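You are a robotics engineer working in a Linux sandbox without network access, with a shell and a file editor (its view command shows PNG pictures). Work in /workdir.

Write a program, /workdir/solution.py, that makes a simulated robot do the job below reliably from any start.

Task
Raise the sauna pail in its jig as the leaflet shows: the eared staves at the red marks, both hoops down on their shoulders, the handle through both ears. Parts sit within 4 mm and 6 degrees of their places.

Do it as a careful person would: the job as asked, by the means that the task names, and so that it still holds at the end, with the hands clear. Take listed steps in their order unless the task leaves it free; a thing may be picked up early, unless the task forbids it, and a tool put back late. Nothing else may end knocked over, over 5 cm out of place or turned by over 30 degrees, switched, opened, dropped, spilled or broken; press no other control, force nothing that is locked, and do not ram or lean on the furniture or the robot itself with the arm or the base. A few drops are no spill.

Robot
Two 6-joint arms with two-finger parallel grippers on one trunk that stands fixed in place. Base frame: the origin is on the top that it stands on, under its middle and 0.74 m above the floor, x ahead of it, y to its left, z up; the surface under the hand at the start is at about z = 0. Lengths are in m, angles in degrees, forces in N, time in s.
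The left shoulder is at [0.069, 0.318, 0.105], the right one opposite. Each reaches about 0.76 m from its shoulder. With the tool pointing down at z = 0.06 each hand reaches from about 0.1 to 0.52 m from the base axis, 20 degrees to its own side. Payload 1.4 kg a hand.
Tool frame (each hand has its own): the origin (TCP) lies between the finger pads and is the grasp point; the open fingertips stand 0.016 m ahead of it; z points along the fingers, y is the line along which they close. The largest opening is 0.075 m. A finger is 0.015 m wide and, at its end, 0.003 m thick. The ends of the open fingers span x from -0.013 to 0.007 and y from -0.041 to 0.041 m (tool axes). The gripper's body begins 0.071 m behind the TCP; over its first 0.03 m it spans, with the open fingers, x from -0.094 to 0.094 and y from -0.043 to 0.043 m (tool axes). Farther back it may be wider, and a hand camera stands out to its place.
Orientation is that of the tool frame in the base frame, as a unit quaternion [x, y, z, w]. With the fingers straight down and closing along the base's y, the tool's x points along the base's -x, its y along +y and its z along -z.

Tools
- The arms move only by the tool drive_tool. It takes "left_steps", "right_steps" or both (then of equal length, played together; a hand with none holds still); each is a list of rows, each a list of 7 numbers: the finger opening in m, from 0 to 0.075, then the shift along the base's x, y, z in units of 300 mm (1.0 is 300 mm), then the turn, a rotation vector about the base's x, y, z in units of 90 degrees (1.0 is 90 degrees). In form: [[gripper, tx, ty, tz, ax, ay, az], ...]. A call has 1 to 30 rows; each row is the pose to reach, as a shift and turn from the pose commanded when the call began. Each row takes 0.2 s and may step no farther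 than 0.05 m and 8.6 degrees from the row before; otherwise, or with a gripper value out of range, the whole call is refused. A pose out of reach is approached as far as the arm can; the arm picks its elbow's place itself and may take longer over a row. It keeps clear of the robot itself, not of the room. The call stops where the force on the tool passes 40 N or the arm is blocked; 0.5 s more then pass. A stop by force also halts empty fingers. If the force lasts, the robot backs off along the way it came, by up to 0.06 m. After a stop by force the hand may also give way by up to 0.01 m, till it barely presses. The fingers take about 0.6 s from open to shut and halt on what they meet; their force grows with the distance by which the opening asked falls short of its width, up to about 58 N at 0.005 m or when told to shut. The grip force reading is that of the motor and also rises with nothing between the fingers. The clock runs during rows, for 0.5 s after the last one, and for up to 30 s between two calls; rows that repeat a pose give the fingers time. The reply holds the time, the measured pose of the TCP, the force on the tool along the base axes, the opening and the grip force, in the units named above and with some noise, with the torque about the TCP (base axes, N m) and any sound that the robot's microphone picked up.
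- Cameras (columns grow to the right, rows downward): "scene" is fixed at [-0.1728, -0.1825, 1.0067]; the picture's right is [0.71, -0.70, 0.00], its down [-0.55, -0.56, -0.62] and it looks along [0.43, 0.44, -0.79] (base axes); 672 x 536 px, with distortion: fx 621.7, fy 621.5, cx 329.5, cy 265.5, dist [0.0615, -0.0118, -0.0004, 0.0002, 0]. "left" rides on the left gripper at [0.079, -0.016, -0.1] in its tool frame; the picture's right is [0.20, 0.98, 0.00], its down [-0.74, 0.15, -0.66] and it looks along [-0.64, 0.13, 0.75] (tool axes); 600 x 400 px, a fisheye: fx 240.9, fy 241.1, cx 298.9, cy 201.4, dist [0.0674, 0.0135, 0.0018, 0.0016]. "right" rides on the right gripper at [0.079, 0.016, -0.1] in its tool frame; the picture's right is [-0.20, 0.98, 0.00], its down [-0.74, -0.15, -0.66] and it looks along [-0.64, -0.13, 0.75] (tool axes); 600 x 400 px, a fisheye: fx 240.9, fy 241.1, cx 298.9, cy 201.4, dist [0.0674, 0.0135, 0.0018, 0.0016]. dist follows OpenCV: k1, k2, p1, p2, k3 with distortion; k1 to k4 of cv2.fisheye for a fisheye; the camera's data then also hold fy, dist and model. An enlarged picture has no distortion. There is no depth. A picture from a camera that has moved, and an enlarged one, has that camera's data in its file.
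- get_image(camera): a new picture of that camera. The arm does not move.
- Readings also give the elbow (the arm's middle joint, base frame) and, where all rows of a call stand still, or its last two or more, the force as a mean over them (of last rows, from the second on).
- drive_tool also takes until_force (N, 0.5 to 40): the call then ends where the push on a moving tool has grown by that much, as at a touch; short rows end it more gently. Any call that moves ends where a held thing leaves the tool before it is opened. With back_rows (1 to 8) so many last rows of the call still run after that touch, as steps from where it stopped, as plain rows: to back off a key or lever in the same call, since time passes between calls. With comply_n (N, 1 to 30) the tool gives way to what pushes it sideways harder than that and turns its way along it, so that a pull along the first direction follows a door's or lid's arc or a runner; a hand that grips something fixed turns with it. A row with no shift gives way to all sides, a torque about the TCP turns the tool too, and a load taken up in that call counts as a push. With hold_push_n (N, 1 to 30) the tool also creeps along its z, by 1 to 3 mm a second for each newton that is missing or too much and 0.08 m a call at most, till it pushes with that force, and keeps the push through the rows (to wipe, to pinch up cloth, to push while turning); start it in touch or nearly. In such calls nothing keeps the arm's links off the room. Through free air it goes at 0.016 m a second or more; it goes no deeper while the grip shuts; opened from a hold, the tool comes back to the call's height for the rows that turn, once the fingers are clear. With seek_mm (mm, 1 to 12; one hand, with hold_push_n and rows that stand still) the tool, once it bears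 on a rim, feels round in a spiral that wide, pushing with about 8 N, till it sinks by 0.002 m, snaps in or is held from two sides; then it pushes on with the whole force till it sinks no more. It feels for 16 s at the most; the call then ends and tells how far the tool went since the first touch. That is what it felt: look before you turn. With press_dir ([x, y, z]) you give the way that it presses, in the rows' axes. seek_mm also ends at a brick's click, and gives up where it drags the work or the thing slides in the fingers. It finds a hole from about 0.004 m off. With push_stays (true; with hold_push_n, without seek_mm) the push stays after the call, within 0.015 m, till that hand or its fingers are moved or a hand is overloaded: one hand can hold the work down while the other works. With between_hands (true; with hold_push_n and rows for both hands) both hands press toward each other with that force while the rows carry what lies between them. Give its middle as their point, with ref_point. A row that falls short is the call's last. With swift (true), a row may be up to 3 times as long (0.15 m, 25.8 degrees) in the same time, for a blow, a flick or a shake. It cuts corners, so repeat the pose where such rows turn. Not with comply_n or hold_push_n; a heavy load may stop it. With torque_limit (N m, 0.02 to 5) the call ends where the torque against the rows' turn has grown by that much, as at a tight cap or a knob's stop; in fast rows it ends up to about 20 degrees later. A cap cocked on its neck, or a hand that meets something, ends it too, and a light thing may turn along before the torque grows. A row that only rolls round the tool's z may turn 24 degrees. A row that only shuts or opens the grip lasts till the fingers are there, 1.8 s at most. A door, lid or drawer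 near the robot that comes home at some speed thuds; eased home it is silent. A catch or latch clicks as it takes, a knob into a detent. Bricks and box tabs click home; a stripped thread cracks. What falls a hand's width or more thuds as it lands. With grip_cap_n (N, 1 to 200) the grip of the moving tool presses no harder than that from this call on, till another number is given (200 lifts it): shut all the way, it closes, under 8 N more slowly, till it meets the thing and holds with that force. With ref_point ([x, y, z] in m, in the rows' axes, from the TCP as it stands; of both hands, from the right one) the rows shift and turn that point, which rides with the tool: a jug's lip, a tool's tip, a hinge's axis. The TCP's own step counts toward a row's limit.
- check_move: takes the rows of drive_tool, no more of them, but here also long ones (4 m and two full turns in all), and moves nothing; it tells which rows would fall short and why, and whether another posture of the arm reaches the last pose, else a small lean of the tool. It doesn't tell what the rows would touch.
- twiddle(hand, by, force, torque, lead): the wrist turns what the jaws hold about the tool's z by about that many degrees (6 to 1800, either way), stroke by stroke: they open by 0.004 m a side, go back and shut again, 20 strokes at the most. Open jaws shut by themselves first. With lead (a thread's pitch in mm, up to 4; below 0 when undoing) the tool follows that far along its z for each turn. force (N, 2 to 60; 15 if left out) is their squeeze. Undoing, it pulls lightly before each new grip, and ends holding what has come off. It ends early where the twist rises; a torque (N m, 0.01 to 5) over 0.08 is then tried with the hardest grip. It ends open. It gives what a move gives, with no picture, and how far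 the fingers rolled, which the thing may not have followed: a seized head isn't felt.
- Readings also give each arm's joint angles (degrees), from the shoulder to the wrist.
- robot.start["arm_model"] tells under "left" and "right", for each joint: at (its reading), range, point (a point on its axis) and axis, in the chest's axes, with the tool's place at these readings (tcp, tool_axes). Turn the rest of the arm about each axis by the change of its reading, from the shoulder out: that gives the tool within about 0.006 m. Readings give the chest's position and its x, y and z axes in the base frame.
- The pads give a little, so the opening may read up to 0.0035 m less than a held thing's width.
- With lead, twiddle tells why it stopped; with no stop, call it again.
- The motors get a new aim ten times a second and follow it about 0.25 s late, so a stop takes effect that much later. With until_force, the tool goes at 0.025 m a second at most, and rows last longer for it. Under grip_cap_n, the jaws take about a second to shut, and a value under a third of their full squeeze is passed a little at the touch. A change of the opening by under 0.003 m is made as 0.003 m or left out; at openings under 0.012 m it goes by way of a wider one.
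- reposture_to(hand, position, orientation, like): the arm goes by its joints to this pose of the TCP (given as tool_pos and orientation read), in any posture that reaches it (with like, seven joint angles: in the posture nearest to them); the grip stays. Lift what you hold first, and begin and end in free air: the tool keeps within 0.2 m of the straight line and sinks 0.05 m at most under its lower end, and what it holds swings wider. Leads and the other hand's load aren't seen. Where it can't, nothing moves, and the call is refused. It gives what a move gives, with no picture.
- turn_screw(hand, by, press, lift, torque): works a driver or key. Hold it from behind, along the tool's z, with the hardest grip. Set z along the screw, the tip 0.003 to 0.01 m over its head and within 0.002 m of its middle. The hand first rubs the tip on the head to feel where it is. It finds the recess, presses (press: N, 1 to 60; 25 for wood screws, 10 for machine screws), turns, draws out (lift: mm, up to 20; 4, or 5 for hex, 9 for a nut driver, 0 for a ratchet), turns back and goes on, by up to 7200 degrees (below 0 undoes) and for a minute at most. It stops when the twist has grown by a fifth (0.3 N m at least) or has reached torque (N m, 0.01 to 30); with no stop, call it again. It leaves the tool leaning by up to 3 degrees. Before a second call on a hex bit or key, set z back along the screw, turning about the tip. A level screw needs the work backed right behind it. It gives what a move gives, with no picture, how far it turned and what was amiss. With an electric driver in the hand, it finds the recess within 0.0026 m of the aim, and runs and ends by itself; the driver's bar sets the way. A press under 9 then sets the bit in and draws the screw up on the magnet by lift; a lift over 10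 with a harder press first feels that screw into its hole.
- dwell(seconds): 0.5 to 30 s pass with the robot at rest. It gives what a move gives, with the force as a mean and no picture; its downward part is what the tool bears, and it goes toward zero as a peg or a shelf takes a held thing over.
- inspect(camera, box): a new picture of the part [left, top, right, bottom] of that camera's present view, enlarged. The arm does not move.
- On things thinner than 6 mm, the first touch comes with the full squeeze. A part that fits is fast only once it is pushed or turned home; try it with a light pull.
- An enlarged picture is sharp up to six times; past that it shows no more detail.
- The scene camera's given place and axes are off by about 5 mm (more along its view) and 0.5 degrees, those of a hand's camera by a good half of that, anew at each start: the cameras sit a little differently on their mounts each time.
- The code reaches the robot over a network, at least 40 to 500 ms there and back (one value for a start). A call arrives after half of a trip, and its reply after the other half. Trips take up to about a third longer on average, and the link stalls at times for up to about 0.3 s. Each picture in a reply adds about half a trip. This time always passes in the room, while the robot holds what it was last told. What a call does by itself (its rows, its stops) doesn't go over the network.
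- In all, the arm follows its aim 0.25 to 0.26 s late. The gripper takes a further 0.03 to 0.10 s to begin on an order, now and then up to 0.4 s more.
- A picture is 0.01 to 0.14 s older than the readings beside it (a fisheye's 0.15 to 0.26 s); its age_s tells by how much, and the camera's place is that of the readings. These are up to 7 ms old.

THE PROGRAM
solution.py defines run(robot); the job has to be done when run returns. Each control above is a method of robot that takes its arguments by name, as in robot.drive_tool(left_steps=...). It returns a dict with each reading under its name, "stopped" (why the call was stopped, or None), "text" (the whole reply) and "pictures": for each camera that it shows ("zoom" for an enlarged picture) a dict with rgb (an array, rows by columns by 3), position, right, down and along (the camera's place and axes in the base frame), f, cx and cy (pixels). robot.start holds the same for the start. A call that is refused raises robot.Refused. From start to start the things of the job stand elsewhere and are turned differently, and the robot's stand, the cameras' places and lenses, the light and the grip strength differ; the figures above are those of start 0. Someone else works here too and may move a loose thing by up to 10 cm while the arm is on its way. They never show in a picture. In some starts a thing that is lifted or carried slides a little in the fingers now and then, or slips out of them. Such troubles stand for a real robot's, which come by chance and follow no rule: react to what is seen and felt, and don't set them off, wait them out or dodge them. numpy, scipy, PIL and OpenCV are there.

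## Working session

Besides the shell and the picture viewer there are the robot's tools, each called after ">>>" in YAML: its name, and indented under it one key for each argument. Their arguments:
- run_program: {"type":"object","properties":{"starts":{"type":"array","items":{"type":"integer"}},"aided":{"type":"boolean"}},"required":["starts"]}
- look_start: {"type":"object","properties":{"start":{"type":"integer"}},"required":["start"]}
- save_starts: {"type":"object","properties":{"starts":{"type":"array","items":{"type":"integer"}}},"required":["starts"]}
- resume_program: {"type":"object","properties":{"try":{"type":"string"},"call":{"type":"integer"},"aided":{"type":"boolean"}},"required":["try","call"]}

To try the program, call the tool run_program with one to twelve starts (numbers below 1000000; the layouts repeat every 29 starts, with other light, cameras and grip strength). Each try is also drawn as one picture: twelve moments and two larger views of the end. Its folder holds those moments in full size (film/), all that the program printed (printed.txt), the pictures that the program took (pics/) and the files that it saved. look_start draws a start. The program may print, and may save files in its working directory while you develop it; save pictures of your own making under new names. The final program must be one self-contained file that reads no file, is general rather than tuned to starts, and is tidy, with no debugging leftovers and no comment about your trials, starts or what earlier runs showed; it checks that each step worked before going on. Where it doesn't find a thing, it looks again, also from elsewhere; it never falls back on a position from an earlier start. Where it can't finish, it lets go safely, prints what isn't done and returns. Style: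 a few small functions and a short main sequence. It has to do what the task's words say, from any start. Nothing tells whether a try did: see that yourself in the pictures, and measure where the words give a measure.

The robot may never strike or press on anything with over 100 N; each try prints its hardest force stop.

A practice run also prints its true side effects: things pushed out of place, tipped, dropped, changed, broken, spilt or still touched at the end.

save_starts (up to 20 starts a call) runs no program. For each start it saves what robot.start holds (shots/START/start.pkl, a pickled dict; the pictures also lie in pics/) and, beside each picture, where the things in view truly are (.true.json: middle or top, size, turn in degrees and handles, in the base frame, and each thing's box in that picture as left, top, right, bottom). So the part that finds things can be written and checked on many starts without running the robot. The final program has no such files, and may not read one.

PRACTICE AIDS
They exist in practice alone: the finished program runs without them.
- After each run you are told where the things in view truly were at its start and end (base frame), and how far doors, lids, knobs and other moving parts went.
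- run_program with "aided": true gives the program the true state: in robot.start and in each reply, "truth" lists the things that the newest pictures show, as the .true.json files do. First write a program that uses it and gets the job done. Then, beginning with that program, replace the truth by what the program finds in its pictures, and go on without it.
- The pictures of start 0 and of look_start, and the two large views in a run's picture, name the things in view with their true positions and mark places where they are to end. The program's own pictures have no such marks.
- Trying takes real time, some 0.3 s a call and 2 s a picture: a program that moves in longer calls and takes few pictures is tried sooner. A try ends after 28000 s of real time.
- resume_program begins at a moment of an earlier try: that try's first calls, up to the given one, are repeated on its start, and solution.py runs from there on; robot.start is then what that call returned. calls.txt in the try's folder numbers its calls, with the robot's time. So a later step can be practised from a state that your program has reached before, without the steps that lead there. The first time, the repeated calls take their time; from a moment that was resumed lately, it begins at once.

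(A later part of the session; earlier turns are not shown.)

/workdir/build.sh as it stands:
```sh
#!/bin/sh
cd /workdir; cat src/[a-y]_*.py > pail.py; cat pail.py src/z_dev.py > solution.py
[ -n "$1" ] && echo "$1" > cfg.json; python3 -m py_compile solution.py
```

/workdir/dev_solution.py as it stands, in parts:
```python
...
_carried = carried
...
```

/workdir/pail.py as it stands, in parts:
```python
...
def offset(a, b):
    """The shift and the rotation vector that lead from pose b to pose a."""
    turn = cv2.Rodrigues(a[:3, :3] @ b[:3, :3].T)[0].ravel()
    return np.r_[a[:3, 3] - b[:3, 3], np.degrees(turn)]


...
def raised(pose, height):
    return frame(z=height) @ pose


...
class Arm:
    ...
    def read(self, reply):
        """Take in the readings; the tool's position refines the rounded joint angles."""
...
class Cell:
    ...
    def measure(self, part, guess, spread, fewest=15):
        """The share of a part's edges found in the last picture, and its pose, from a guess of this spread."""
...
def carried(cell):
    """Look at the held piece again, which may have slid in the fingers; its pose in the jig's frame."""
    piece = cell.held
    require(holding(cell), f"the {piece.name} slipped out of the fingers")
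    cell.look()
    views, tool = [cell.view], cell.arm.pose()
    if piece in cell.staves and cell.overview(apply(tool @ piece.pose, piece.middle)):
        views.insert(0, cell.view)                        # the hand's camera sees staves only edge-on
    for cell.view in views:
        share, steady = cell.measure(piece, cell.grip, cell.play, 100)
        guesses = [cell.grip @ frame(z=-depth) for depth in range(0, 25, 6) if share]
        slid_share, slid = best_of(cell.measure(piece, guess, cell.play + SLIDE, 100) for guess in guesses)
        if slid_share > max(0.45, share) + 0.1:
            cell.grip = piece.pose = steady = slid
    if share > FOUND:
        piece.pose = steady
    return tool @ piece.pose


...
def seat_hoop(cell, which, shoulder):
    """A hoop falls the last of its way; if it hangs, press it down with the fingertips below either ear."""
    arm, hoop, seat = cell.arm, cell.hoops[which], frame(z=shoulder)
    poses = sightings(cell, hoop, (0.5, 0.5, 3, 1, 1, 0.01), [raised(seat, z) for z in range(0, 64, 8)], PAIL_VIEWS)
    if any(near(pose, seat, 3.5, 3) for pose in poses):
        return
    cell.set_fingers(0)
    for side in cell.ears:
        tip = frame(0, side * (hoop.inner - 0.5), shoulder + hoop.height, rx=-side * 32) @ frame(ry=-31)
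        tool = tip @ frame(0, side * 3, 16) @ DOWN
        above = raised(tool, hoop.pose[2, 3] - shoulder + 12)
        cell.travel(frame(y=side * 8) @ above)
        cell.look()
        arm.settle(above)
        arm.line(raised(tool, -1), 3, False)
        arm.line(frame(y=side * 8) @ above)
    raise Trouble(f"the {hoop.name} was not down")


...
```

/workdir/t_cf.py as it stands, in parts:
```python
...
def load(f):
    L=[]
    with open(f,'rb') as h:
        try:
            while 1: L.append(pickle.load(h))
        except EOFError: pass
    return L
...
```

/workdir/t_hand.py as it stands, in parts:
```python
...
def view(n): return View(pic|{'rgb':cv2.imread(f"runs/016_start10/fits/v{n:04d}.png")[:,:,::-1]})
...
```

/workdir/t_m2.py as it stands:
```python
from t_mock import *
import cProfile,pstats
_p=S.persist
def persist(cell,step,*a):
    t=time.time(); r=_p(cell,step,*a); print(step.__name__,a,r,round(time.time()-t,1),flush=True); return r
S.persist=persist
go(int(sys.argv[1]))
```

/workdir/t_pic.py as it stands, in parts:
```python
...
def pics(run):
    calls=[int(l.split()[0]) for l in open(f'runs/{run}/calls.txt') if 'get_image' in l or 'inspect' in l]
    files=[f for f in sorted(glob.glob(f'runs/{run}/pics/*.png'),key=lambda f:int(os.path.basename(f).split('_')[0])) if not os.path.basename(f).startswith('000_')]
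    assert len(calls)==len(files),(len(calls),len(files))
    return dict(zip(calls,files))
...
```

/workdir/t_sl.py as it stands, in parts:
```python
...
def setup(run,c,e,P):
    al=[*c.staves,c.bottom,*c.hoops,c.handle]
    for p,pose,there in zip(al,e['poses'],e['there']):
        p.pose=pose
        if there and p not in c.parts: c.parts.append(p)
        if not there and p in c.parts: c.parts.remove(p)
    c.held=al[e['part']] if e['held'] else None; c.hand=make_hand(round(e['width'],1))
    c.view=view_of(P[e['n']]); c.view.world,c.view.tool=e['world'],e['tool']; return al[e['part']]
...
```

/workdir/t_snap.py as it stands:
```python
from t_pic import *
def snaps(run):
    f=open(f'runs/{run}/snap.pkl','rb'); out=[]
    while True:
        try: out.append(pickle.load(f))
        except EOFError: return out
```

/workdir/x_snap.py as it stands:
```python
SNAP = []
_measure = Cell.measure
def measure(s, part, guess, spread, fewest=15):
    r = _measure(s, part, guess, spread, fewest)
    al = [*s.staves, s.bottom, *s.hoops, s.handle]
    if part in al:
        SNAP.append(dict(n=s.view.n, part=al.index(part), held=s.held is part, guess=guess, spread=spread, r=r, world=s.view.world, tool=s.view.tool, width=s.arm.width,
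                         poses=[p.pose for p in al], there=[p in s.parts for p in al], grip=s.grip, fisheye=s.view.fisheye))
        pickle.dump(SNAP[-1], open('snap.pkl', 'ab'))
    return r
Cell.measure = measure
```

```bash
cd /workdir; cat > t_ff2.py <<'E'
from t_sl import *
import glob,itertools
from multiprocessing import Pool
S.fit=S._fit
def job(run):
    E=[e for e in snaps(run) if e['part']<10 and e['held']]; out=[]; c=None
    G=[list(g) for _,g in itertools.groupby(E,key=lambda e:e['n'])]
    for sc,h in zip(G,G[1:]):
        if sc[0]['fisheye'] or not h[0]['fisheye'] or sc[0]['n']!=h[0]['n']+1: continue
        for who,g in (('scene',sc),('hand',h)):
            if len(g)<2: continue
            sl=max(g[1:],key=lambda e:e['r'][0])
            if sl['r'][0]>max(.45,g[0]['r'][0])+.1:
                if c is None: P=pics(run); c=load(f'runs/{run}/ck02.pkl')
                def ag(grip):
                    r=[]
                    for e in (sc[0],h[0]):
                        p=setup(run,c,e,P); r.append(c.measure(p,grip,g[0]['spread'],100)[0])
                    return np.array(r)
                a,b=ag(g[0]['guess']),ag(sl['r'][1])
                out.append(f"{run} {h[0]['n']} {who:5s} {offset(sl['r'][1]@inv(g[0]['guess']),np.eye(4))[[0,2,4]].round(1)} old {a} new {b} {'OK' if b.sum()>a.sum() else 'veto'} {b.sum()-a.sum():.2f}")
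    return out
if __name__=='__main__':
    runs=[f.split('/')[1] for f in sorted(glob.glob('runs/0[34]*_*/snap.pkl')) if f.split('/')[1]>'035']
    for out in Pool(2).imap(job,runs):
        for l in out: print(l,flush=True)
E
timeout 570 python3 t_ff2.py
```

```text
035_start31 343 scene [ 2.5 -1.3  0.8] old [0.67 0.6 ] new [0.83 0.59] OK 0.15
035_start31 350 hand  [-3.2  1.8 -0.6] old [0.82 0.51] new [0.84 0.74] OK 0.25
035_start32 168 scene [ 2.3  3.2 -0.1] old [0.74 0.72] new [0.86 0.56] veto -0.04
035_start32 168 hand  [-2.9 -2.4  0.5] old [0.86 0.56] new [0.76 0.73] OK 0.07
035_start32 175 scene [ 3.   2.4 -0.4] old [0.76 0.64] new [0.86 0.41] veto -0.12
035_start32 175 hand  [-3.5 -1.6  0.8] old [0.86 0.41] new [0.73 0.65] OK 0.11
035_start32 178 scene [ 3.3  2.  -0.9] old [0.7  0.62] new [0.81 0.44] veto -0.08
035_start32 178 hand  [-3.2 -2.1  0.8] old [0.81 0.44] new [0.7  0.62] OK 0.07
035_start32 181 scene [ 3.3  1.3 -0.9] old [0.61 0.58] new [0.8  0.55] OK 0.16
035_start35 272 scene [-0.5  2.6  0.3] old [0.77 0.  ] new [0.86 0.  ] OK 0.09
035_start41 363 hand  [ 1.  -1.2  0.9] old [0.  0.5] new [0.   0.59] OK 0.09
035_start41 370 hand  [-0.8  0.8 -1.4] old [0.   0.64] new [0.   0.72] OK 0.08
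035_start43 108 hand  [ 6.2  4.1 -4.5] old [0.   0.31] new [0.   0.66] OK 0.35
035_start43 133 hand  [2.2 4.4 0.7] old [0.   0.66] new [0.   0.75] OK 0.09
035_start43 178 scene [ 0.2  4.1 -1.8] old [0.71 0.75] new [0.82 0.62] veto -0.02
035_start43 178 hand  [-0.5 -3.4  1.3] old [0.82 0.63] new [0.78 0.76] OK 0.10
035_start51 176 scene [0.8 3.9 0.3] old [0.67 0.67] new [0.8  0.61] OK 0.07
035_start51 176 hand  [-2.3 -2.   0.6] old [0.8  0.61] new [0.7  0.77] OK 0.06
035_start51 205 scene [ 0.6  3.9 -0.2] old [0.69 0.8 ] new [0.81 0.75] OK 0.07
035_start51 210 hand  [-2.1 -1.7  0.7] old [0.88 0.69] new [0.69 0.82] veto -0.06
035_start51 218 scene [ 2.8 -2.9 -1. ] old [0.71 0.71] new [0.86 0.58] OK 0.01
035_start51 218 hand  [-1.8  2.5  2.3] old [0.86 0.58] new [0.61 0.7 ] veto -0.13
035_start51 220 scene [ 1.8 -1.9 -2.4] old [0.63 0.69] new [0.9 0.6] OK 0.19
035_start51 220 hand  [-1.7  2.   2.2] old [0.9 0.6] new [0.65 0.69] veto -0.16
035_start51 228 scene [ 1.7 -0.9 -2.1] old [0.51 0.75] new [0.81 0.67] OK 0.22
035_start51 228 hand  [-2.2  1.9  1.9] old [0.81 0.67] new [0.61 0.81] veto -0.06
035_start51 231 scene [ 2.  -2.  -1.6] old [0.48 0.  ] new [0.76 0.  ] OK 0.28
035_start51 282 scene [2.4 1.6 0.4] old [0.53 0.67] new [0.78 0.73] OK 0.32
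035_start51 286 scene [-2.6  8.   0.4] old [0.42 0.55] new [0.64 0.61] OK 0.27
036_start31 62 scene [ 1.5  4.  -1.8] old [0.23 0.74] new [0.94 0.82] OK 0.78
036_start31 97 scene [ 4.4  3.4 -2.7] old [0.46 0.64] new [0.76 0.62] OK 0.28
036_start44 168 hand  [-2.2  2.8  2. ] old [0.54 0.73] new [0.49 0.82] OK 0.04
036_start51 357 scene [-0.2  0.4 -0.8] old [0.74 0.71] new [0.87 0.62] OK 0.04
036_start53 73 scene [ 4.8  5.8 -2.3] old [0.33 0.71] new [0.92 0.78] OK 0.65
036_start53 116 scene [-0.4 -2.7 -0.6] old [0.64 0.72] new [0.76 0.65] OK 0.05
036_start53 122 scene [1.  2.1 0.3] old [0.6  0.62] new [0.75 0.69] OK 0.22
037_start56 207 hand  [-1.2  2.1  1.5] old [0.91 0.62] new [0.63 0.74] veto -0.17
037_start56 211 scene [ 1.7 -1.7 -1.8] old [0.66 0.76] new [0.93 0.69] OK 0.20
037_start57 74 scene [ 8.6  3.2 -4.9] old [0.38 0.82] new [0.62 0.66] OK 0.07
037_start57 110 hand  [0.3 1.8 1.3] old [0.77 0.63] new [0.57 0.77] veto -0.07
037_start57 377 hand  [0.5 3.9 0.1] old [0.28 0.78] new [0.25 0.87] OK 0.06
037_start58 296 scene [-0.4  8.7 -0.8] old [0.58 0.64] new [0.74 0.57] OK 0.10
037_start61 102 hand  [6.  1.3 2.7] old [0.   0.49] new [0.   0.64] OK 0.16
037_start61 133 hand  [9.8 8.2 1.5] old [0.   0.58] new [0.   0.71] OK 0.12
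037_start61 167 hand  [6.3 8.  0.5] old [0.   0.56] new [0.   0.69] OK 0.13
037_start61 271 hand  [-1.1 -0.9  8.2] old [0.   0.49] new [0.   0.65] OK 0.16
039_start68 116 scene [15.  18.2  3.4] old [0.18 0.57] new [0.92 0.71] OK 0.88
039_start68 164 scene [ 8.2  9.4 -7.5] old [0.21 0.35] new [0.89 0.75] OK 1.08
039_start68 213 scene [11.  12.8 -5.2] old [0.21 0.57] new [1.   0.65] OK 0.87
039_start68 213 hand  [-2.3 -1.8  0.4] old [1.   0.65] new [0.91 0.83] OK 0.09
041_start18 182 scene [-1.7  0.3  0.5] old [0.74 0.61] new [0.85 0.56] OK 0.07
041_start20 127 hand  [ 10.7  14.4 -14.4] old [0.06 0.23] new [0.23 0.63] OK 0.57
041_start20 131 hand  [ 4.1  6.5 -2.1] old [0.07 0.71] new [0.09 0.83] OK 0.14
041_start20 249 scene [-0.8  4.1  0.1] old [0.62 0.66] new [0.74 0.  ] veto -0.54
041_start20 275 hand  [-0.  -1.8  1.1] old [0.7  0.59] new [0.59 0.69] veto -0.01
041_start33 128 hand  [-0.9 -0.9  1.2] old [0.  0.6] new [0.   0.72] OK 0.12
041_start33 163 hand  [ 2.  -3.5 -1.5] old [0.   0.62] new [0.   0.72] OK 0.10
041_start33 320 scene [-7.3  7.   4.8] old [0.47 0.8 ] new [0.6  0.71] OK 0.05
041_start33 357 scene [ 0.1  5.8 -0.1] old [0.63 0.77] new [0.74 0.59] veto -0.07
041_start33 361 hand  [-2.7 -0.8  1. ] old [0.   0.61] new [0.   0.82] OK 0.22
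041_start42 372 hand  [0.5 2.3 1.3] old [0.   0.54] new [0.   0.66] OK 0.13
042_start70 383 hand  [1.  1.5 0.3] old [0.  0.5] new [0.   0.65] OK 0.15
042_start72 202 scene [-2.9 -2.6  0.6] old [0.69 0.68] new [0.81 0.52] veto -0.03
042_start72 202 hand  [1.8 4.2 0.3] old [0.81 0.52] new [0.65 0.71] OK 0.03
042_start76 218 scene [ 0.2  9.2 -0.8] old [0.58 0.62] new [0.88 0.68] OK 0.35
042_start76 392 scene [-3.9  5.4  0. ] old [0.58 0.74] new [0.78 0.52] veto -0.01
042_start76 392 hand  [ 2.6 -3.5  0.7] old [0.78 0.52] new [0.68 0.75] OK 0.13
042_start78 266 scene [ 1.5  1.  -0.9] old [0.66 0.72] new [0.86 0.67] OK 0.15
042_start78 379 hand  [ 0.4 -0.5  1.2] old [0.   0.56] new [0.   0.65] OK 0.09
042_start79 76 scene [ 0.   2.  -3.5] old [0.35 0.68] new [0.94 0.68] OK 0.58
042_start79 193 scene [-1.  -1.6 -0.2] old [0.81 0.74] new [0.91 0.68] OK 0.05
042_start79 226 hand  [-2.1  4.3  1.4] old [0.78 0.69] new [0.55 0.76] veto -0.16
042_start79 228 scene [ 2.3 -6.1 -0.9] old [0.5  0.77] new [0.83 0.65] OK 0.21
042_start79 228 hand  [-2.1  6.2  1.2] old [0.83 0.65] new [0.5  0.75] veto -0.23
042_start79 234 scene [ 2.3 -6.5 -1.5] old [0.56 0.83] new [0.81 0.71] OK 0.14
042_start79 234 hand  [-1.5  5.8  1.4] old [0.81 0.71] new [0.49 0.83] veto -0.20
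042_start79 237 scene [ 1.7 -4.8 -1.6] old [0.46 0.  ] new [0.75 0.  ] OK 0.29
042_start79 242 hand  [-0.4  3.2  2. ] old [0.79 0.62] new [0.62 0.74] veto -0.05
042_start79 246 scene [ 0.7 -3.6 -1.9] old [0.54 0.8 ] new [0.87 0.75] OK 0.27
042_start79 246 hand  [-2.   5.   0.5] old [0.87 0.75] new [0.7  0.87] veto -0.05
042_start79 248 scene [ 2.2 -5.5 -0.4] old [0.71 0.85] new [0.87 0.75] OK 0.06
042_start79 248 hand  [-2.1  5.4  0.4] old [0.87 0.75] new [0.71 0.86] veto -0.05
042_start79 254 scene [ 2.1 -5.5 -0.3] old [0.69 0.8 ] new [0.85 0.71] OK 0.07
042_start79 256 hand  [-2.3  5.8  0.1] old [0.84 0.68] new [0.69 0.77] veto -0.06
042_start79 262 scene [ 2.4 -5.6 -0.1] old [0.63 0.82] new [0.78 0.74] OK 0.07
042_start79 280 hand  [-2.8  6.1 -0.3] old [0.84 0.55] new [0.49 0.67] veto -0.23
042_start79 282 scene [ 2.8 -6.3  0.4] old [0.64 0.63] new [0.84 0.55] OK 0.12
042_start80 353 hand  [ 0.6 -0.8  1. ] old [0.81 0.51] new [0.79 0.62] OK 0.09
042_start81 211 hand  [-0.5  0.1  2.8] old [0.   0.39] new [0.   0.57] OK 0.17
```

```bash
cd /workdir; python3 - <<'E'
p='src/g_job.py'; s=open(p).read()
a='''        views.insert(0, cell.view)                        # the hand's camera sees staves only edge-on
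    for cell.view in views:
'''
b='''        views.insert(0, cell.view)                        # the hand's camera sees staves only edge-on

    def agreement(grip):
        return sum(cell.measure(piece, grip, cell.play, 100)[0] for cell.view in views)
    for cell.view in views:
'''
assert a in s; s=s.replace(a,b)
a="        if slid_share > max(0.45, share) + 0.1:\n"; assert a in s
s=s.replace(a,"        if slid_share > max(0.45, share) + 0.1 and agreement(slid) > agreement(cell.grip):\n")
a="(0.5, 0.5, 3, 1, 1, 0.01), [raised(seat, z)"; assert a in s
s=s.replace(a,"(0.5, 0.5, 5, 0.4, 0.4, 0.01), [raised(seat, z)")
open(p,'w').write(s)
E
./build.sh '{"keep":0,"extra":"/workdir/x_snap.py"}'; diff pail.py old/pail_042.py; (timeout 550 python3 t_m2.py 5 2>&1 | grep -v "^Trouble: the handle does" | tail -24)
cat > t_ag.py <<'E'
from t_sl import *
import itertools
S.fit=S._fit
# exercise the real carried() on a logged pair of pictures
for run,n in (('042_start79',226),('042_start76',218),('039_start68',164)):
    P=pics(run); c=load(f'runs/{run}/ck02.pkl'); E=[e for e in snaps(run) if e['held']]
    h=next(e for e in E if e['n']==n); sc=next(e for e in E if e['n']==n+1)
    p=setup(run,c,h,P); c.grip=sc['guess']; c.play=sc['spread']; c.width=7; c.arm.width=7
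    c.look=lambda:setup(run,c,h,P); c.overview=lambda pt:setup(run,c,sc,P)
    S._carried(c); print(run,n,offset(c.grip@inv(sc['guess']),np.eye(4)),c.view.fisheye)
E
python3 t_ag.py
```

```text
937,939d936
< 
<     def agreement(grip):
<         return sum(cell.measure(piece, grip, cell.play, 100)[0] for cell.view in views)
944c941
<         if slid_share > max(0.45, share) + 0.1 and agreement(slid) > agreement(cell.grip):
---
>         if slid_share > max(0.45, share) + 0.1:
1061c1058
<     poses = sightings(cell, hoop, (0.5, 0.5, 5, 0.4, 0.4, 0.01), [raised(seat, z) for z in range(0, 64, 8)], PAIL_VIEWS)
---
>     poses = sightings(cell, hoop, (0.5, 0.5, 3, 1, 1, 0.01), [raised(seat, z) for z in range(0, 64, 8)], PAIL_VIEWS)
calibrate_arm () True 1.5
  bottom at [191. 286.] lean 30.0 room -0.12
place_bottom () True 5.9
place_stave (4, 90, -1, 38, 4, 145) True 4.8
place_stave (9, 270, 1, 45, 8, 145) True 3.4
place_stave (0, 126, -1, 40, -7, 122) True 1.0
place_stave (6, 234, 1, 42, -9, 123) True 2.3
place_stave (5, 198, -1, -5, 0, 113) True 3.7
place_stave (2, 162, -1, 25, -5, 123) True 2.9
place_stave (1, 54, -1, 0, -8, 119) True 2.3
place_stave (3, 18, -1, 15, 0, 113) True 2.3
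place_stave (7, 306, 1, 0, 0, 119) True 1.4
place_stave (8, 342, 1, 25, -5, 123) True 2.0
place_hoop (0, 99.5) True 2.9
seat_hoop (0, 44) True 0.9
place_hoop (1, 134) True 2.1
seat_hoop (1, 104) True 1.1
place_handle () True 1.4
true_handle () False 12.0
FAILED 5 its centring
put_back () True 0.0
start 5 calls 1120 rows 4832 time 54
042_start79 226 [ 0.  0. -0.  0.  0.  0.] True
042_start76 218 [ 0.22  0.04  9.16  0.7  -0.82 -0.96] True
039_start68 164 [ 8.23  0.08  9.34  0.03 -7.48  0.15] True
```

```bash
cd /workdir; cp pail.py solution.py; cp pail.py old/pail_043.py; rm -rf old/src_043; cp -r src old/src_043; python3 -m pyflakes solution.py 2>&1 | head; grep -n "open(\|pickle\|truth\|import " solution.py; grep -n "print(" solution.py; awk 'length>130' solution.py; wc -l solution.py
```

```text
python3.13: No module named pyflakes
7:import contextlib
8:import functools
9:import itertools
11:import cv2
12:import numpy as np
13:from numpy.linalg import inv, norm
14:from scipy.ndimage import gaussian_filter1d
15:from scipy.spatial import ConvexHull
16:from scipy.spatial.transform import Rotation
1220:            print("Trouble:", trouble)
1231:            print("Not done:", ", ".join(name for name, *_ in STEPS[done:]))
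1233:    print("The pail is raised.")
        require(cell.align(view, view.world @ inv(base), cell.jig, (10, 10, 10, 3, 3, 3)), "the right camera does not find the jig")
1233 solution.py
```

>>> run_program:
  starts: [82,83,84,85,86,87,88,89,90,91,92,106]

```text
start 82: the program ran to its end; ended at 1075 s after 754 calls; force stops 0; side effects: none; picture: runs/043_start82/film.png
truly, at the start (base frame, m): pail bottom middle [0.526, 0.674, 0.025], turned -87.0 degrees; plain stave middle [0.226, 0.52, 0.069], turned -90.0 degrees; plain stave middle [0.278, 0.52, 0.069], turned -90.0 degrees; plain stave middle [0.33, 0.52, 0.069], turned -90.0 degrees; plain stave middle [0.382, 0.52, 0.069], turned -90.0 degrees; eared stave middle [0.434, 0.52, 0.1], turned -90.0 degrees; plain stave middle [0.226, 0.18, 0.069], turned -90.0 degrees; plain stave middle [0.278, 0.18, 0.069], turned -90.0 degrees; plain stave middle [0.33, 0.18, 0.069], turned -90.0 degrees; plain stave middle [0.382, 0.18, 0.069], turned -90.0 degrees; eared stave middle [0.434, 0.18, 0.1], turned -90.0 degrees; broad hoop middle [0.282, 0.658, 0.011], turned -94.0 degrees; narrow hoop middle [0.275, -0.008, 0.007], turned -95.0 degrees; pail handle middle [0.44, 0.025, 0.027], turned -90.0 degrees; new leather middle [0.3, -0.365, 0.008], turned -90.0 degrees; new leather middle [0.25, -0.44, 0.008], turned -90.0 degrees
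truly, at the end (base frame, m): pail bottom middle [0.3, 0.35, 0.047], turned -162.0 degrees; plain stave middle [0.257, 0.41, 0.075], turned -144.0 degrees; plain stave middle [0.344, 0.409, 0.075], turned 144.0 degrees; plain stave middle [0.23, 0.372, 0.075], turned -108.0 degrees; plain stave middle [0.37, 0.371, 0.075], turned 108.0 degrees; eared stave middle [0.301, 0.424, 0.106], turned 180.0 degrees; plain stave middle [0.23, 0.327, 0.075], turned -72.0 degrees; plain stave middle [0.257, 0.29, 0.075], turned -36.0 degrees; plain stave middle [0.343, 0.29, 0.075], turned 36.0 degrees; plain stave middle [0.37, 0.326, 0.075], turned 72.0 degrees; eared stave middle [0.3, 0.276, 0.106], turned 0.0 degrees; broad hoop middle [0.3, 0.35, 0.055], turned -84.0 degrees; narrow hoop middle [0.3, 0.35, 0.111], turned -55.0 degrees; pail handle middle [0.301, 0.349, 0.179], turned -91.0 degrees; new leather middle [0.3, -0.365, 0.008], turned -90.0 degrees; new leather middle [0.25, -0.44, 0.008], turned -90.0 degrees
The pail is raised.

start 83: the program ran to its end; ended at 982 s after 698 calls; force stops 0; side effects: none; picture: runs/043_start83/film.png
truly, at the start (base frame, m): pail bottom middle [0.473, 0.663, 0.025], turned -87.0 degrees; plain stave middle [0.226, 0.52, 0.069], turned -90.0 degrees; plain stave middle [0.278, 0.52, 0.069], turned -90.0 degrees; plain stave middle [0.33, 0.52, 0.069], turned -90.0 degrees; plain stave middle [0.382, 0.52, 0.069], turned -90.0 degrees; eared stave middle [0.434, 0.519, 0.1], turned -90.0 degrees; plain stave middle [0.226, 0.18, 0.069], turned -90.0 degrees; plain stave middle [0.278, 0.18, 0.069], turned -90.0 degrees; plain stave middle [0.33, 0.18, 0.069], turned -90.0 degrees; plain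 stave middle [0.382, 0.18, 0.069], turned -90.0 degrees; eared stave middle [0.434, 0.18, 0.1], turned -90.0 degrees; broad hoop middle [0.259, 0.67, 0.011], turned -94.0 degrees; narrow hoop middle [0.325, -0.022, 0.007], turned -85.0 degrees; pail handle middle [0.44, 0.025, 0.027], turned -90.0 degrees; new leather middle [0.3, -0.365, 0.008], turned -90.0 degrees; new leather middle [0.25, -0.44, 0.008], turned -90.0 degrees
truly, at the end (base frame, m): pail bottom middle [0.3, 0.35, 0.047], turned -90.0 degrees; plain stave middle [0.258, 0.41, 0.075], turned -144.0 degrees; plain stave middle [0.344, 0.409, 0.075], turned 144.0 degrees; plain stave middle [0.231, 0.373, 0.075], turned -108.0 degrees; plain stave middle [0.37, 0.372, 0.075], turned 108.0 degrees; eared stave middle [0.301, 0.424, 0.106], turned 180.0 degrees; plain stave middle [0.231, 0.327, 0.075], turned -72.0 degrees; plain stave middle [0.257, 0.291, 0.075], turned -36.0 degrees; plain stave middle [0.344, 0.291, 0.075], turned 36.0 degrees; plain stave middle [0.37, 0.327, 0.075], turned 72.0 degrees; eared stave middle [0.301, 0.276, 0.106], turned 0.0 degrees; broad hoop middle [0.3, 0.35, 0.055], turned -99.0 degrees; narrow hoop middle [0.3, 0.35, 0.111], turned -59.0 degrees; pail handle middle [0.301, 0.349, 0.179], turned -90.0 degrees; new leather middle [0.3, -0.365, 0.008], turned -90.0 degrees; new leather middle [0.25, -0.44, 0.008], turned -90.0 degrees
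The pail is raised.

start 84: the program ran to its end; ended at 1278 s after 739 calls; force stops 0; side effects: none; picture: runs/043_start84/film.png
truly, at the start (base frame, m): pail bottom middle [0.517, 0.652, 0.025], turned -96.0 degrees; plain stave middle [0.226, 0.52, 0.069], turned -90.0 degrees; plain stave middle [0.278, 0.52, 0.069], turned -90.0 degrees; plain stave middle [0.33, 0.52, 0.069], turned -90.0 degrees; plain stave middle [0.382, 0.52, 0.069], turned -90.0 degrees; eared stave middle [0.434, 0.519, 0.1], turned -90.0 degrees; plain stave middle [0.226, 0.18, 0.069], turned -90.0 degrees; plain stave middle [0.278, 0.18, 0.069], turned -90.0 degrees; plain stave middle [0.33, 0.18, 0.069], turned -90.0 degrees; plain stave middle [0.382, 0.18, 0.069], turned -90.0 degrees; eared stave middle [0.434, 0.18, 0.1], turned -90.0 degrees; broad hoop middle [0.267, 0.679, 0.011], turned -79.0 degrees; narrow hoop middle [0.181, 0.014, 0.007], turned -99.0 degrees; pail handle middle [0.44, 0.025, 0.027], turned -90.0 degrees; new leather middle [0.3, -0.365, 0.008], turned -90.0 degrees; new leather middle [0.25, -0.44, 0.008], turned -90.0 degrees
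truly, at the end (base frame, m): pail bottom middle [0.3, 0.35, 0.047], turned -126.0 degrees; plain stave middle [0.257, 0.409, 0.075], turned -144.0 degrees; plain stave middle [0.343, 0.409, 0.075], turned 144.0 degrees; plain stave middle [0.23, 0.373, 0.075], turned -109.0 degrees; plain stave middle [0.37, 0.372, 0.075], turned 108.0 degrees; eared stave middle [0.3, 0.425, 0.106], turned 180.0 degrees; plain stave middle [0.23, 0.327, 0.075], turned -72.0 degrees; plain stave middle [0.257, 0.291, 0.075], turned -36.0 degrees; plain stave middle [0.343, 0.29, 0.075], turned 36.0 degrees; plain stave middle [0.37, 0.327, 0.075], turned 71.0 degrees; eared stave middle [0.3, 0.276, 0.106], turned 0.0 degrees; broad hoop middle [0.3, 0.35, 0.055], turned -84.0 degrees; narrow hoop middle [0.3, 0.351, 0.111], turned 76.0 degrees; pail handle middle [0.3, 0.35, 0.179], turned -90.0 degrees; new leather middle [0.3, -0.365, 0.008], turned -90.0 degrees; new leather middle [0.25, -0.44, 0.008], turned -90.0 degrees
Trouble: the bottom is not where it was
The pail is raised.

start 85: the program ran to its end; ended at 1105 s after 802 calls; force stops 0; side effects: none; picture: runs/043_start85/film.png
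truly, at the start (base frame, m): pail bottom middle [0.495, 0.682, 0.025], turned -109.0 degrees; plain stave middle [0.226, 0.52, 0.069], turned -90.0 degrees; plain stave middle [0.278, 0.52, 0.069], turned -90.0 degrees; plain stave middle [0.33, 0.52, 0.069], turned -90.0 degrees; plain stave middle [0.382, 0.52, 0.069], turned -90.0 degrees; eared stave middle [0.434, 0.52, 0.1], turned -90.0 degrees; plain stave middle [0.226, 0.18, 0.069], turned -90.0 degrees; plain stave middle [0.278, 0.18, 0.069], turned -90.0 degrees; plain stave middle [0.33, 0.18, 0.069], turned -90.0 degrees; plain stave middle [0.382, 0.18, 0.069], turned -90.0 degrees; eared stave middle [0.434, 0.18, 0.1], turned -90.0 degrees; broad hoop middle [0.199, 0.696, 0.011], turned -84.0 degrees; narrow hoop middle [0.315, 0.02, 0.007], turned -94.0 degrees; pail handle middle [0.44, 0.025, 0.027], turned -90.0 degrees; new leather middle [0.3, -0.365, 0.008], turned -90.0 degrees; new leather middle [0.25, -0.44, 0.008], turned -90.0 degrees
truly, at the end (base frame, m): pail bottom middle [0.3, 0.35, 0.047], turned -162.0 degrees; plain stave middle [0.257, 0.41, 0.075], turned -145.0 degrees; plain stave middle [0.344, 0.409, 0.075], turned 144.0 degrees; plain stave middle [0.23, 0.373, 0.075], turned -108.0 degrees; plain stave middle [0.37, 0.372, 0.075], turned 108.0 degrees; eared stave middle [0.301, 0.424, 0.106], turned 180.0 degrees; plain stave middle [0.23, 0.328, 0.075], turned -72.0 degrees; plain stave middle [0.256, 0.291, 0.075], turned -37.0 degrees; plain stave middle [0.344, 0.291, 0.075], turned 36.0 degrees; plain stave middle [0.37, 0.327, 0.075], turned 71.0 degrees; eared stave middle [0.3, 0.276, 0.106], turned 0.0 degrees; broad hoop middle [0.3, 0.35, 0.055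], turned -118.0 degrees; narrow hoop middle [0.3, 0.35, 0.111], turned -67.0 degrees; pail handle middle [0.3, 0.35, 0.179], turned -90.0 degrees; new leather middle [0.3, -0.365, 0.008], turned -90.0 degrees; new leather middle [0.25, -0.44, 0.008], turned -90.0 degrees
Trouble: the broad hoop slipped out of the fingers
Trouble: the narrow hoop slipped out of the fingers
The pail is raised.

start 86: the program ran to its end; ended at 1346 s after 755 calls; force stops 0; side effects: none; picture: runs/043_start86/film.png
truly, at the start (base frame, m): pail bottom middle [0.579, 0.588, 0.025], turned -75.0 degrees; plain stave middle [0.226, 0.52, 0.069], turned -90.0 degrees; plain stave middle [0.278, 0.52, 0.069], turned -90.0 degrees; plain stave middle [0.33, 0.52, 0.069], turned -90.0 degrees; plain stave middle [0.382, 0.52, 0.069], turned -90.0 degrees; eared stave middle [0.434, 0.52, 0.1], turned -90.0 degrees; plain stave middle [0.226, 0.18, 0.069], turned -90.0 degrees; plain stave middle [0.278, 0.18, 0.069], turned -90.0 degrees; plain stave middle [0.33, 0.18, 0.069], turned -90.0 degrees; plain stave middle [0.382, 0.18, 0.069], turned -90.0 degrees; eared stave middle [0.434, 0.18, 0.1], turned -90.0 degrees; broad hoop middle [0.168, 0.659, 0.011], turned -94.0 degrees; narrow hoop middle [0.307, -0.014, 0.007], turned -79.0 degrees; pail handle middle [0.44, 0.025, 0.027], turned -90.0 degrees; new leather middle [0.3, -0.365, 0.008], turned -90.0 degrees; new leather middle [0.25, -0.44, 0.008], turned -90.0 degrees
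truly, at the end (base frame, m): pail bottom middle [0.3, 0.35, 0.047], turned -90.0 degrees; plain stave middle [0.257, 0.41, 0.075], turned -144.0 degrees; plain stave middle [0.344, 0.409, 0.075], turned 144.0 degrees; plain stave middle [0.23, 0.373, 0.075], turned -109.0 degrees; plain stave middle [0.37, 0.372, 0.075], turned 109.0 degrees; eared stave middle [0.301, 0.425, 0.106], turned 180.0 degrees; plain stave middle [0.23, 0.328, 0.075], turned -73.0 degrees; plain stave middle [0.256, 0.291, 0.075], turned -36.0 degrees; plain stave middle [0.343, 0.29, 0.075], turned 36.0 degrees; plain stave middle [0.37, 0.327, 0.075], turned 72.0 degrees; eared stave middle [0.3, 0.276, 0.106], turned 0.0 degrees; broad hoop middle [0.3, 0.35, 0.055], turned -144.0 degrees; narrow hoop middle [0.3, 0.35, 0.111], turned -9.0 degrees; pail handle middle [0.301, 0.35, 0.179], turned -90.0 degrees; new leather middle [0.3, -0.365, 0.008], turned -90.0 degrees; new leather middle [0.25, -0.44, 0.008], turned -90.0 degrees
Trouble: the way is blocked
The pail is raised.

start 87: the program ran to its end; ended at 1202 s after 724 calls; force stops 0; side effects: none; picture: runs/043_start87/film.png
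truly, at the start (base frame, m): pail bottom middle [0.415, 0.648, 0.025], turned -98.0 degrees; plain stave middle [0.226, 0.52, 0.069], turned -90.0 degrees; plain stave middle [0.278, 0.52, 0.069], turned -90.0 degrees; plain stave middle [0.33, 0.52, 0.069], turned -90.0 degrees; plain stave middle [0.382, 0.52, 0.069], turned -90.0 degrees; eared stave middle [0.434, 0.52, 0.1], turned -90.0 degrees; plain stave middle [0.226, 0.18, 0.069], turned -90.0 degrees; plain stave middle [0.278, 0.18, 0.069], turned -90.0 degrees; plain stave middle [0.33, 0.18, 0.069], turned -90.0 degrees; plain stave middle [0.382, 0.18, 0.069], turned -90.0 degrees; eared stave middle [0.434, 0.18, 0.1], turned -90.0 degrees; broad hoop middle [0.197, 0.678, 0.011], turned -104.0 degrees; narrow hoop middle [0.317, -0.017, 0.007], turned -92.0 degrees; pail handle middle [0.44, 0.025, 0.027], turned -90.0 degrees; new leather middle [0.3, -0.365, 0.008], turned -90.0 degrees; new leather middle [0.25, -0.44, 0.008], turned -90.0 degrees
truly, at the end (base frame, m): pail bottom middle [0.3, 0.35, 0.047], turned -90.0 degrees; plain stave middle [0.258, 0.41, 0.075], turned -144.0 degrees; plain stave middle [0.344, 0.409, 0.075], turned 144.0 degrees; plain stave middle [0.23, 0.373, 0.075], turned -109.0 degrees; plain stave middle [0.37, 0.372, 0.075], turned 108.0 degrees; eared stave middle [0.301, 0.424, 0.106], turned 179.0 degrees; plain stave middle [0.23, 0.327, 0.075], turned -72.0 degrees; plain stave middle [0.257, 0.291, 0.075], turned -36.0 degrees; plain stave middle [0.343, 0.29, 0.075], turned 36.0 degrees; plain stave middle [0.37, 0.327, 0.075], turned 72.0 degrees; eared stave middle [0.3, 0.276, 0.106], turned 0.0 degrees; broad hoop middle [0.3, 0.35, 0.055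], turned -65.0 degrees; narrow hoop middle [0.3, 0.35, 0.111], turned -23.0 degrees; pail handle middle [0.301, 0.35, 0.179], turned -90.0 degrees; new leather middle [0.3, -0.365, 0.008], turned -90.0 degrees; new leather middle [0.25, -0.44, 0.008], turned -90.0 degrees
The pail is raised.

start 88: the simulator could not run this start; take another

start 89: the program ran to its end; ended at 1305 s after 756 calls; force stops 0; side effects: none; picture: runs/043_start89/film.png
truly, at the start (base frame, m): pail bottom middle [0.479, 0.657, 0.025], turned -120.0 degrees; plain stave middle [0.226, 0.52, 0.069], turned -90.0 degrees; plain stave middle [0.278, 0.52, 0.069], turned -90.0 degrees; plain stave middle [0.33, 0.52, 0.069], turned -90.0 degrees; plain stave middle [0.382, 0.52, 0.069], turned -90.0 degrees; eared stave middle [0.434, 0.521, 0.1], turned -90.0 degrees; plain stave middle [0.226, 0.18, 0.069], turned -90.0 degrees; plain stave middle [0.278, 0.18, 0.069], turned -90.0 degrees; plain stave middle [0.33, 0.18, 0.069], turned -90.0 degrees; plain stave middle [0.382, 0.18, 0.069], turned -90.0 degrees; eared stave middle [0.434, 0.18, 0.1], turned -90.0 degrees; broad hoop middle [0.27, 0.708, 0.011], turned -96.0 degrees; narrow hoop middle [0.183, 0.006, 0.007], turned -83.0 degrees; pail handle middle [0.44, 0.025, 0.027], turned -90.0 degrees; new leather middle [0.3, -0.365, 0.008], turned -90.0 degrees; new leather middle [0.25, -0.44, 0.008], turned -90.0 degrees
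truly, at the end (base frame, m): pail bottom middle [0.3, 0.35, 0.047], turned -162.0 degrees; plain stave middle [0.257, 0.409, 0.075], turned -144.0 degrees; plain stave middle [0.343, 0.409, 0.075], turned 145.0 degrees; plain stave middle [0.23, 0.372, 0.075], turned -109.0 degrees; plain stave middle [0.37, 0.373, 0.075], turned 109.0 degrees; eared stave middle [0.3, 0.424, 0.106], turned -180.0 degrees; plain stave middle [0.23, 0.327, 0.075], turned -72.0 degrees; plain stave middle [0.257, 0.29, 0.075], turned -35.0 degrees; plain stave middle [0.344, 0.291, 0.075], turned 35.0 degrees; plain stave middle [0.37, 0.327, 0.075], turned 72.0 degrees; eared stave middle [0.3, 0.276, 0.106], turned 0.0 degrees; broad hoop middle [0.3, 0.35, 0.055], turned -57.0 degrees; narrow hoop middle [0.3, 0.35, 0.111], turned 108.0 degrees; pail handle middle [0.3, 0.349, 0.179], turned -90.0 degrees; new leather middle [0.3, -0.365, 0.008], turned -90.0 degrees; new leather middle [0.25, -0.44, 0.008], turned -90.0 degrees
Trouble: the narrow hoop is not where it was
The pail is raised.

start 90: the program ran to its end; ended at 1359 s after 755 calls; force stops 0; side effects: none; picture: runs/043_start90/film.png
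truly, at the start (base frame, m): pail bottom middle [0.434, 0.699, 0.025], turned -89.0 degrees; plain stave middle [0.226, 0.52, 0.069], turned -90.0 degrees; plain stave middle [0.278, 0.52, 0.069], turned -90.0 degrees; plain stave middle [0.33, 0.52, 0.069], turned -90.0 degrees; plain stave middle [0.382, 0.52, 0.069], turned -90.0 degrees; eared stave middle [0.436, 0.519, 0.1], turned -90.0 degrees; plain stave middle [0.226, 0.18, 0.069], turned -90.0 degrees; plain stave middle [0.278, 0.18, 0.069], turned -90.0 degrees; plain stave middle [0.33, 0.18, 0.069], turned -90.0 degrees; plain stave middle [0.382, 0.18, 0.069], turned -90.0 degrees; eared stave middle [0.434, 0.18, 0.1], turned -90.0 degrees; broad hoop middle [0.244, 0.681, 0.011], turned -89.0 degrees; narrow hoop middle [0.207, 0.002, 0.007], turned -117.0 degrees; pail handle middle [0.44, 0.025, 0.027], turned -90.0 degrees; new leather middle [0.3, -0.365, 0.008], turned -90.0 degrees; new leather middle [0.25, -0.44, 0.008], turned -90.0 degrees
truly, at the end (base frame, m): pail bottom middle [0.3, 0.35, 0.047], turned -162.0 degrees; plain stave middle [0.257, 0.409, 0.075], turned -144.0 degrees; plain stave middle [0.344, 0.409, 0.075], turned 144.0 degrees; plain stave middle [0.23, 0.372, 0.075], turned -108.0 degrees; plain stave middle [0.37, 0.372, 0.075], turned 109.0 degrees; eared stave middle [0.301, 0.424, 0.106], turned 180.0 degrees; plain stave middle [0.23, 0.327, 0.075], turned -72.0 degrees; plain stave middle [0.256, 0.291, 0.075], turned -36.0 degrees; plain stave middle [0.343, 0.29, 0.075], turned 36.0 degrees; plain stave middle [0.37, 0.327, 0.075], turned 72.0 degrees; eared stave middle [0.3, 0.276, 0.106], turned 0.0 degrees; broad hoop middle [0.3, 0.35, 0.055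], turned -109.0 degrees; narrow hoop middle [0.3, 0.35, 0.111], turned 63.0 degrees; pail handle middle [0.3, 0.349, 0.179], turned -91.0 degrees; new leather middle [0.3, -0.365, 0.008], turned -90.0 degrees; new leather middle [0.25, -0.44, 0.008], turned -90.0 degrees
Trouble: the arm was stopped: stopped in row 11 (left hand): the held thing left the tool; the commanded pose is now the measured one
The pail is raised.

start 91: the program ran to its end; ended at 1054 s after 736 calls; force stops 0; side effects: none; picture: runs/043_start91/film.png
truly, at the start (base frame, m): pail bottom middle [0.512, 0.678, 0.025], turned -106.0 degrees; plain stave middle [0.226, 0.52, 0.069], turned -90.0 degrees; plain stave middle [0.278, 0.52, 0.069], turned -90.0 degrees; plain stave middle [0.33, 0.52, 0.069], turned -90.0 degrees; plain stave middle [0.382, 0.52, 0.069], turned -90.0 degrees; eared stave middle [0.434, 0.52, 0.1], turned -90.0 degrees; plain stave middle [0.226, 0.18, 0.069], turned -90.0 degrees; plain stave middle [0.278, 0.18, 0.069], turned -90.0 degrees; plain stave middle [0.33, 0.18, 0.069], turned -90.0 degrees; plain stave middle [0.382, 0.18, 0.069], turned -90.0 degrees; eared stave middle [0.434, 0.18, 0.1], turned -90.0 degrees; broad hoop middle [0.201, 0.689, 0.011], turned -74.0 degrees; narrow hoop middle [0.227, 0.032, 0.007], turned -96.0 degrees; pail handle middle [0.44, 0.025, 0.027], turned -90.0 degrees; new leather middle [0.3, -0.365, 0.008], turned -90.0 degrees; new leather middle [0.25, -0.44, 0.008], turned -90.0 degrees
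truly, at the end (base frame, m): pail bottom middle [0.3, 0.35, 0.047], turned -162.0 degrees; plain stave middle [0.257, 0.41, 0.075], turned -145.0 degrees; plain stave middle [0.344, 0.409, 0.075], turned 144.0 degrees; plain stave middle [0.23, 0.373, 0.075], turned -108.0 degrees; plain stave middle [0.37, 0.372, 0.075], turned 108.0 degrees; eared stave middle [0.301, 0.425, 0.106], turned 179.0 degrees; plain stave middle [0.23, 0.328, 0.075], turned -73.0 degrees; plain stave middle [0.256, 0.291, 0.075], turned -36.0 degrees; plain stave middle [0.343, 0.291, 0.075], turned 36.0 degrees; plain stave middle [0.37, 0.327, 0.075], turned 72.0 degrees; eared stave middle [0.3, 0.277, 0.106], turned 1.0 degrees; broad hoop middle [0.3, 0.35, 0.055], turned -109.0 degrees; narrow hoop middle [0.3, 0.351, 0.111], turned 94.0 degrees; pail handle middle [0.301, 0.349, 0.179], turned -90.0 degrees; new leather middle [0.3, -0.365, 0.008], turned -90.0 degrees; new leather middle [0.25, -0.44, 0.008], turned -90.0 degrees
Trouble: the way is blocked
The pail is raised.

start 92: the simulator could not run this start; take another

start 106: the program ran to its end; ended at 1107 s after 806 calls; force stops 0; side effects: pail hoop high is still touched; picture: runs/043_start106/film.png
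truly, at the start (base frame, m): pail bottom middle [0.459, 0.709, 0.025], turned -79.0 degrees; plain stave middle [0.226, 0.52, 0.069], turned -90.0 degrees; plain stave middle [0.278, 0.52, 0.069], turned -90.0 degrees; plain stave middle [0.33, 0.52, 0.069], turned -90.0 degrees; plain stave middle [0.382, 0.52, 0.069], turned -90.0 degrees; eared stave middle [0.434, 0.52, 0.1], turned -90.0 degrees; plain stave middle [0.226, 0.18, 0.069], turned -90.0 degrees; plain stave middle [0.278, 0.18, 0.069], turned -90.0 degrees; plain stave middle [0.33, 0.18, 0.069], turned -90.0 degrees; plain stave middle [0.382, 0.18, 0.069], turned -90.0 degrees; eared stave middle [0.434, 0.18, 0.1], turned -90.0 degrees; broad hoop middle [0.199, 0.693, 0.011], turned -65.0 degrees; narrow hoop middle [0.175, 0.049, 0.007], turned -94.0 degrees; pail handle middle [0.44, 0.025, 0.027], turned -90.0 degrees; new leather middle [0.3, -0.365, 0.008], turned -90.0 degrees; new leather middle [0.25, -0.44, 0.008], turned -90.0 degrees
truly, at the end (base frame, m): pail bottom middle [0.3, 0.35, 0.047], turned -162.0 degrees; plain stave middle [0.259, 0.409, 0.075], turned -144.0 degrees; plain stave middle [0.343, 0.41, 0.075], turned 144.0 degrees; plain stave middle [0.232, 0.372, 0.075], turned -109.0 degrees; plain stave middle [0.37, 0.373, 0.075], turned 109.0 degrees; eared stave middle [0.301, 0.427, 0.106], turned 180.0 degrees; plain stave middle [0.229, 0.327, 0.075], turned -72.0 degrees; plain stave middle [0.257, 0.291, 0.075], turned -36.0 degrees; plain stave middle [0.343, 0.291, 0.075], turned 36.0 degrees; plain stave middle [0.37, 0.328, 0.075], turned 72.0 degrees; eared stave middle [0.3, 0.277, 0.106], turned 0.0 degrees; broad hoop middle [0.3, 0.351,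 0.055], turned -24.0 degrees; narrow hoop middle [0.221, 0.262, 0.234], turned -100.0 degrees; pail handle middle [0.44, 0.025, 0.027], turned -90.0 degrees; new leather middle [0.3, -0.365, 0.008], turned -90.0 degrees; new leather middle [0.25, -0.44, 0.008], turned -90.0 degrees
Trouble: the way is blocked
Trouble: the way is blocked
Trouble: the way is blocked
Trouble: the way is blocked
Trouble: the way is blocked
Trouble: the way is blocked
Trouble: the way is blocked
Trouble: the narrow hoop does not go down
Trouble: the way is blocked
Trouble: the way is blocked
Not done: the narrow hoop, its seat, the handle, its centring
```

```bash
cd /workdir; cat t_look.py; ls runs/043_start106 | head; ls runs/043_start106/pics | tail -70 | grep -v json | tr '\n' ' '; sed -n '500,810p' runs/043_start106/calls.txt | awk '{print $1,$2,$3,$4,$5}' | grep -n "dwell" 
```

```text
from t_pic import *
run=sys.argv[1]; P=pics(run); cols=int(sys.argv[2]); w=int(sys.argv[3]); ims=[]
from PIL import ImageDraw
for a in sys.argv[4:]:
    n=int(a); im=Image.open(P[n]).convert('RGB')
    im=im.resize((w,w*im.size[1]//im.size[0]),Image.BICUBIC); ImageDraw.Draw(im).text((4,4),str(n),fill=(255,255,0)); ims.append(im)
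h=max(i.size[1] for i in ims); M=Image.new('RGB',(cols*w,h*((len(ims)+cols-1)//cols)))
for k,i in enumerate(ims): M.paste(i,(k%cols*w,k//cols*h))
M.save('v/a.png')
calls.txt
film
film.png
pics
printed.txt
solution.py
591_left.png 597_left.png 603_left.png 608_left.png 615_left.png 630_left.png 631_left.png 646_left.png 647_left.png 655_left.png 670_left.png 671_left.png 686_left.png 687_left.png 694_left.png 710_left.png 711_left.png 726_left.png 727_left.png 742_left.png 743_left.png 759_left.png 760_left.png 775_left.png 778_left.png 793_left.png 794_left.png 810_left.png 811_left.png 818_left.png 833_left.png 834_left.png 849_left.png 850_left.png 859_left.png 43:542 811.3 s dwell 
49:548 818.9 s dwell 
55:554 826.5 s dwell 
60:559 833.0 s dwell 
65:564 839.3 s dwell 
105:604 891.7 s dwell 
144:643 931.4 s dwell 
226:725 1013.7 s dwell 
265:764 1053.8 s dwell 
304:803 1094.2 s dwell 
```

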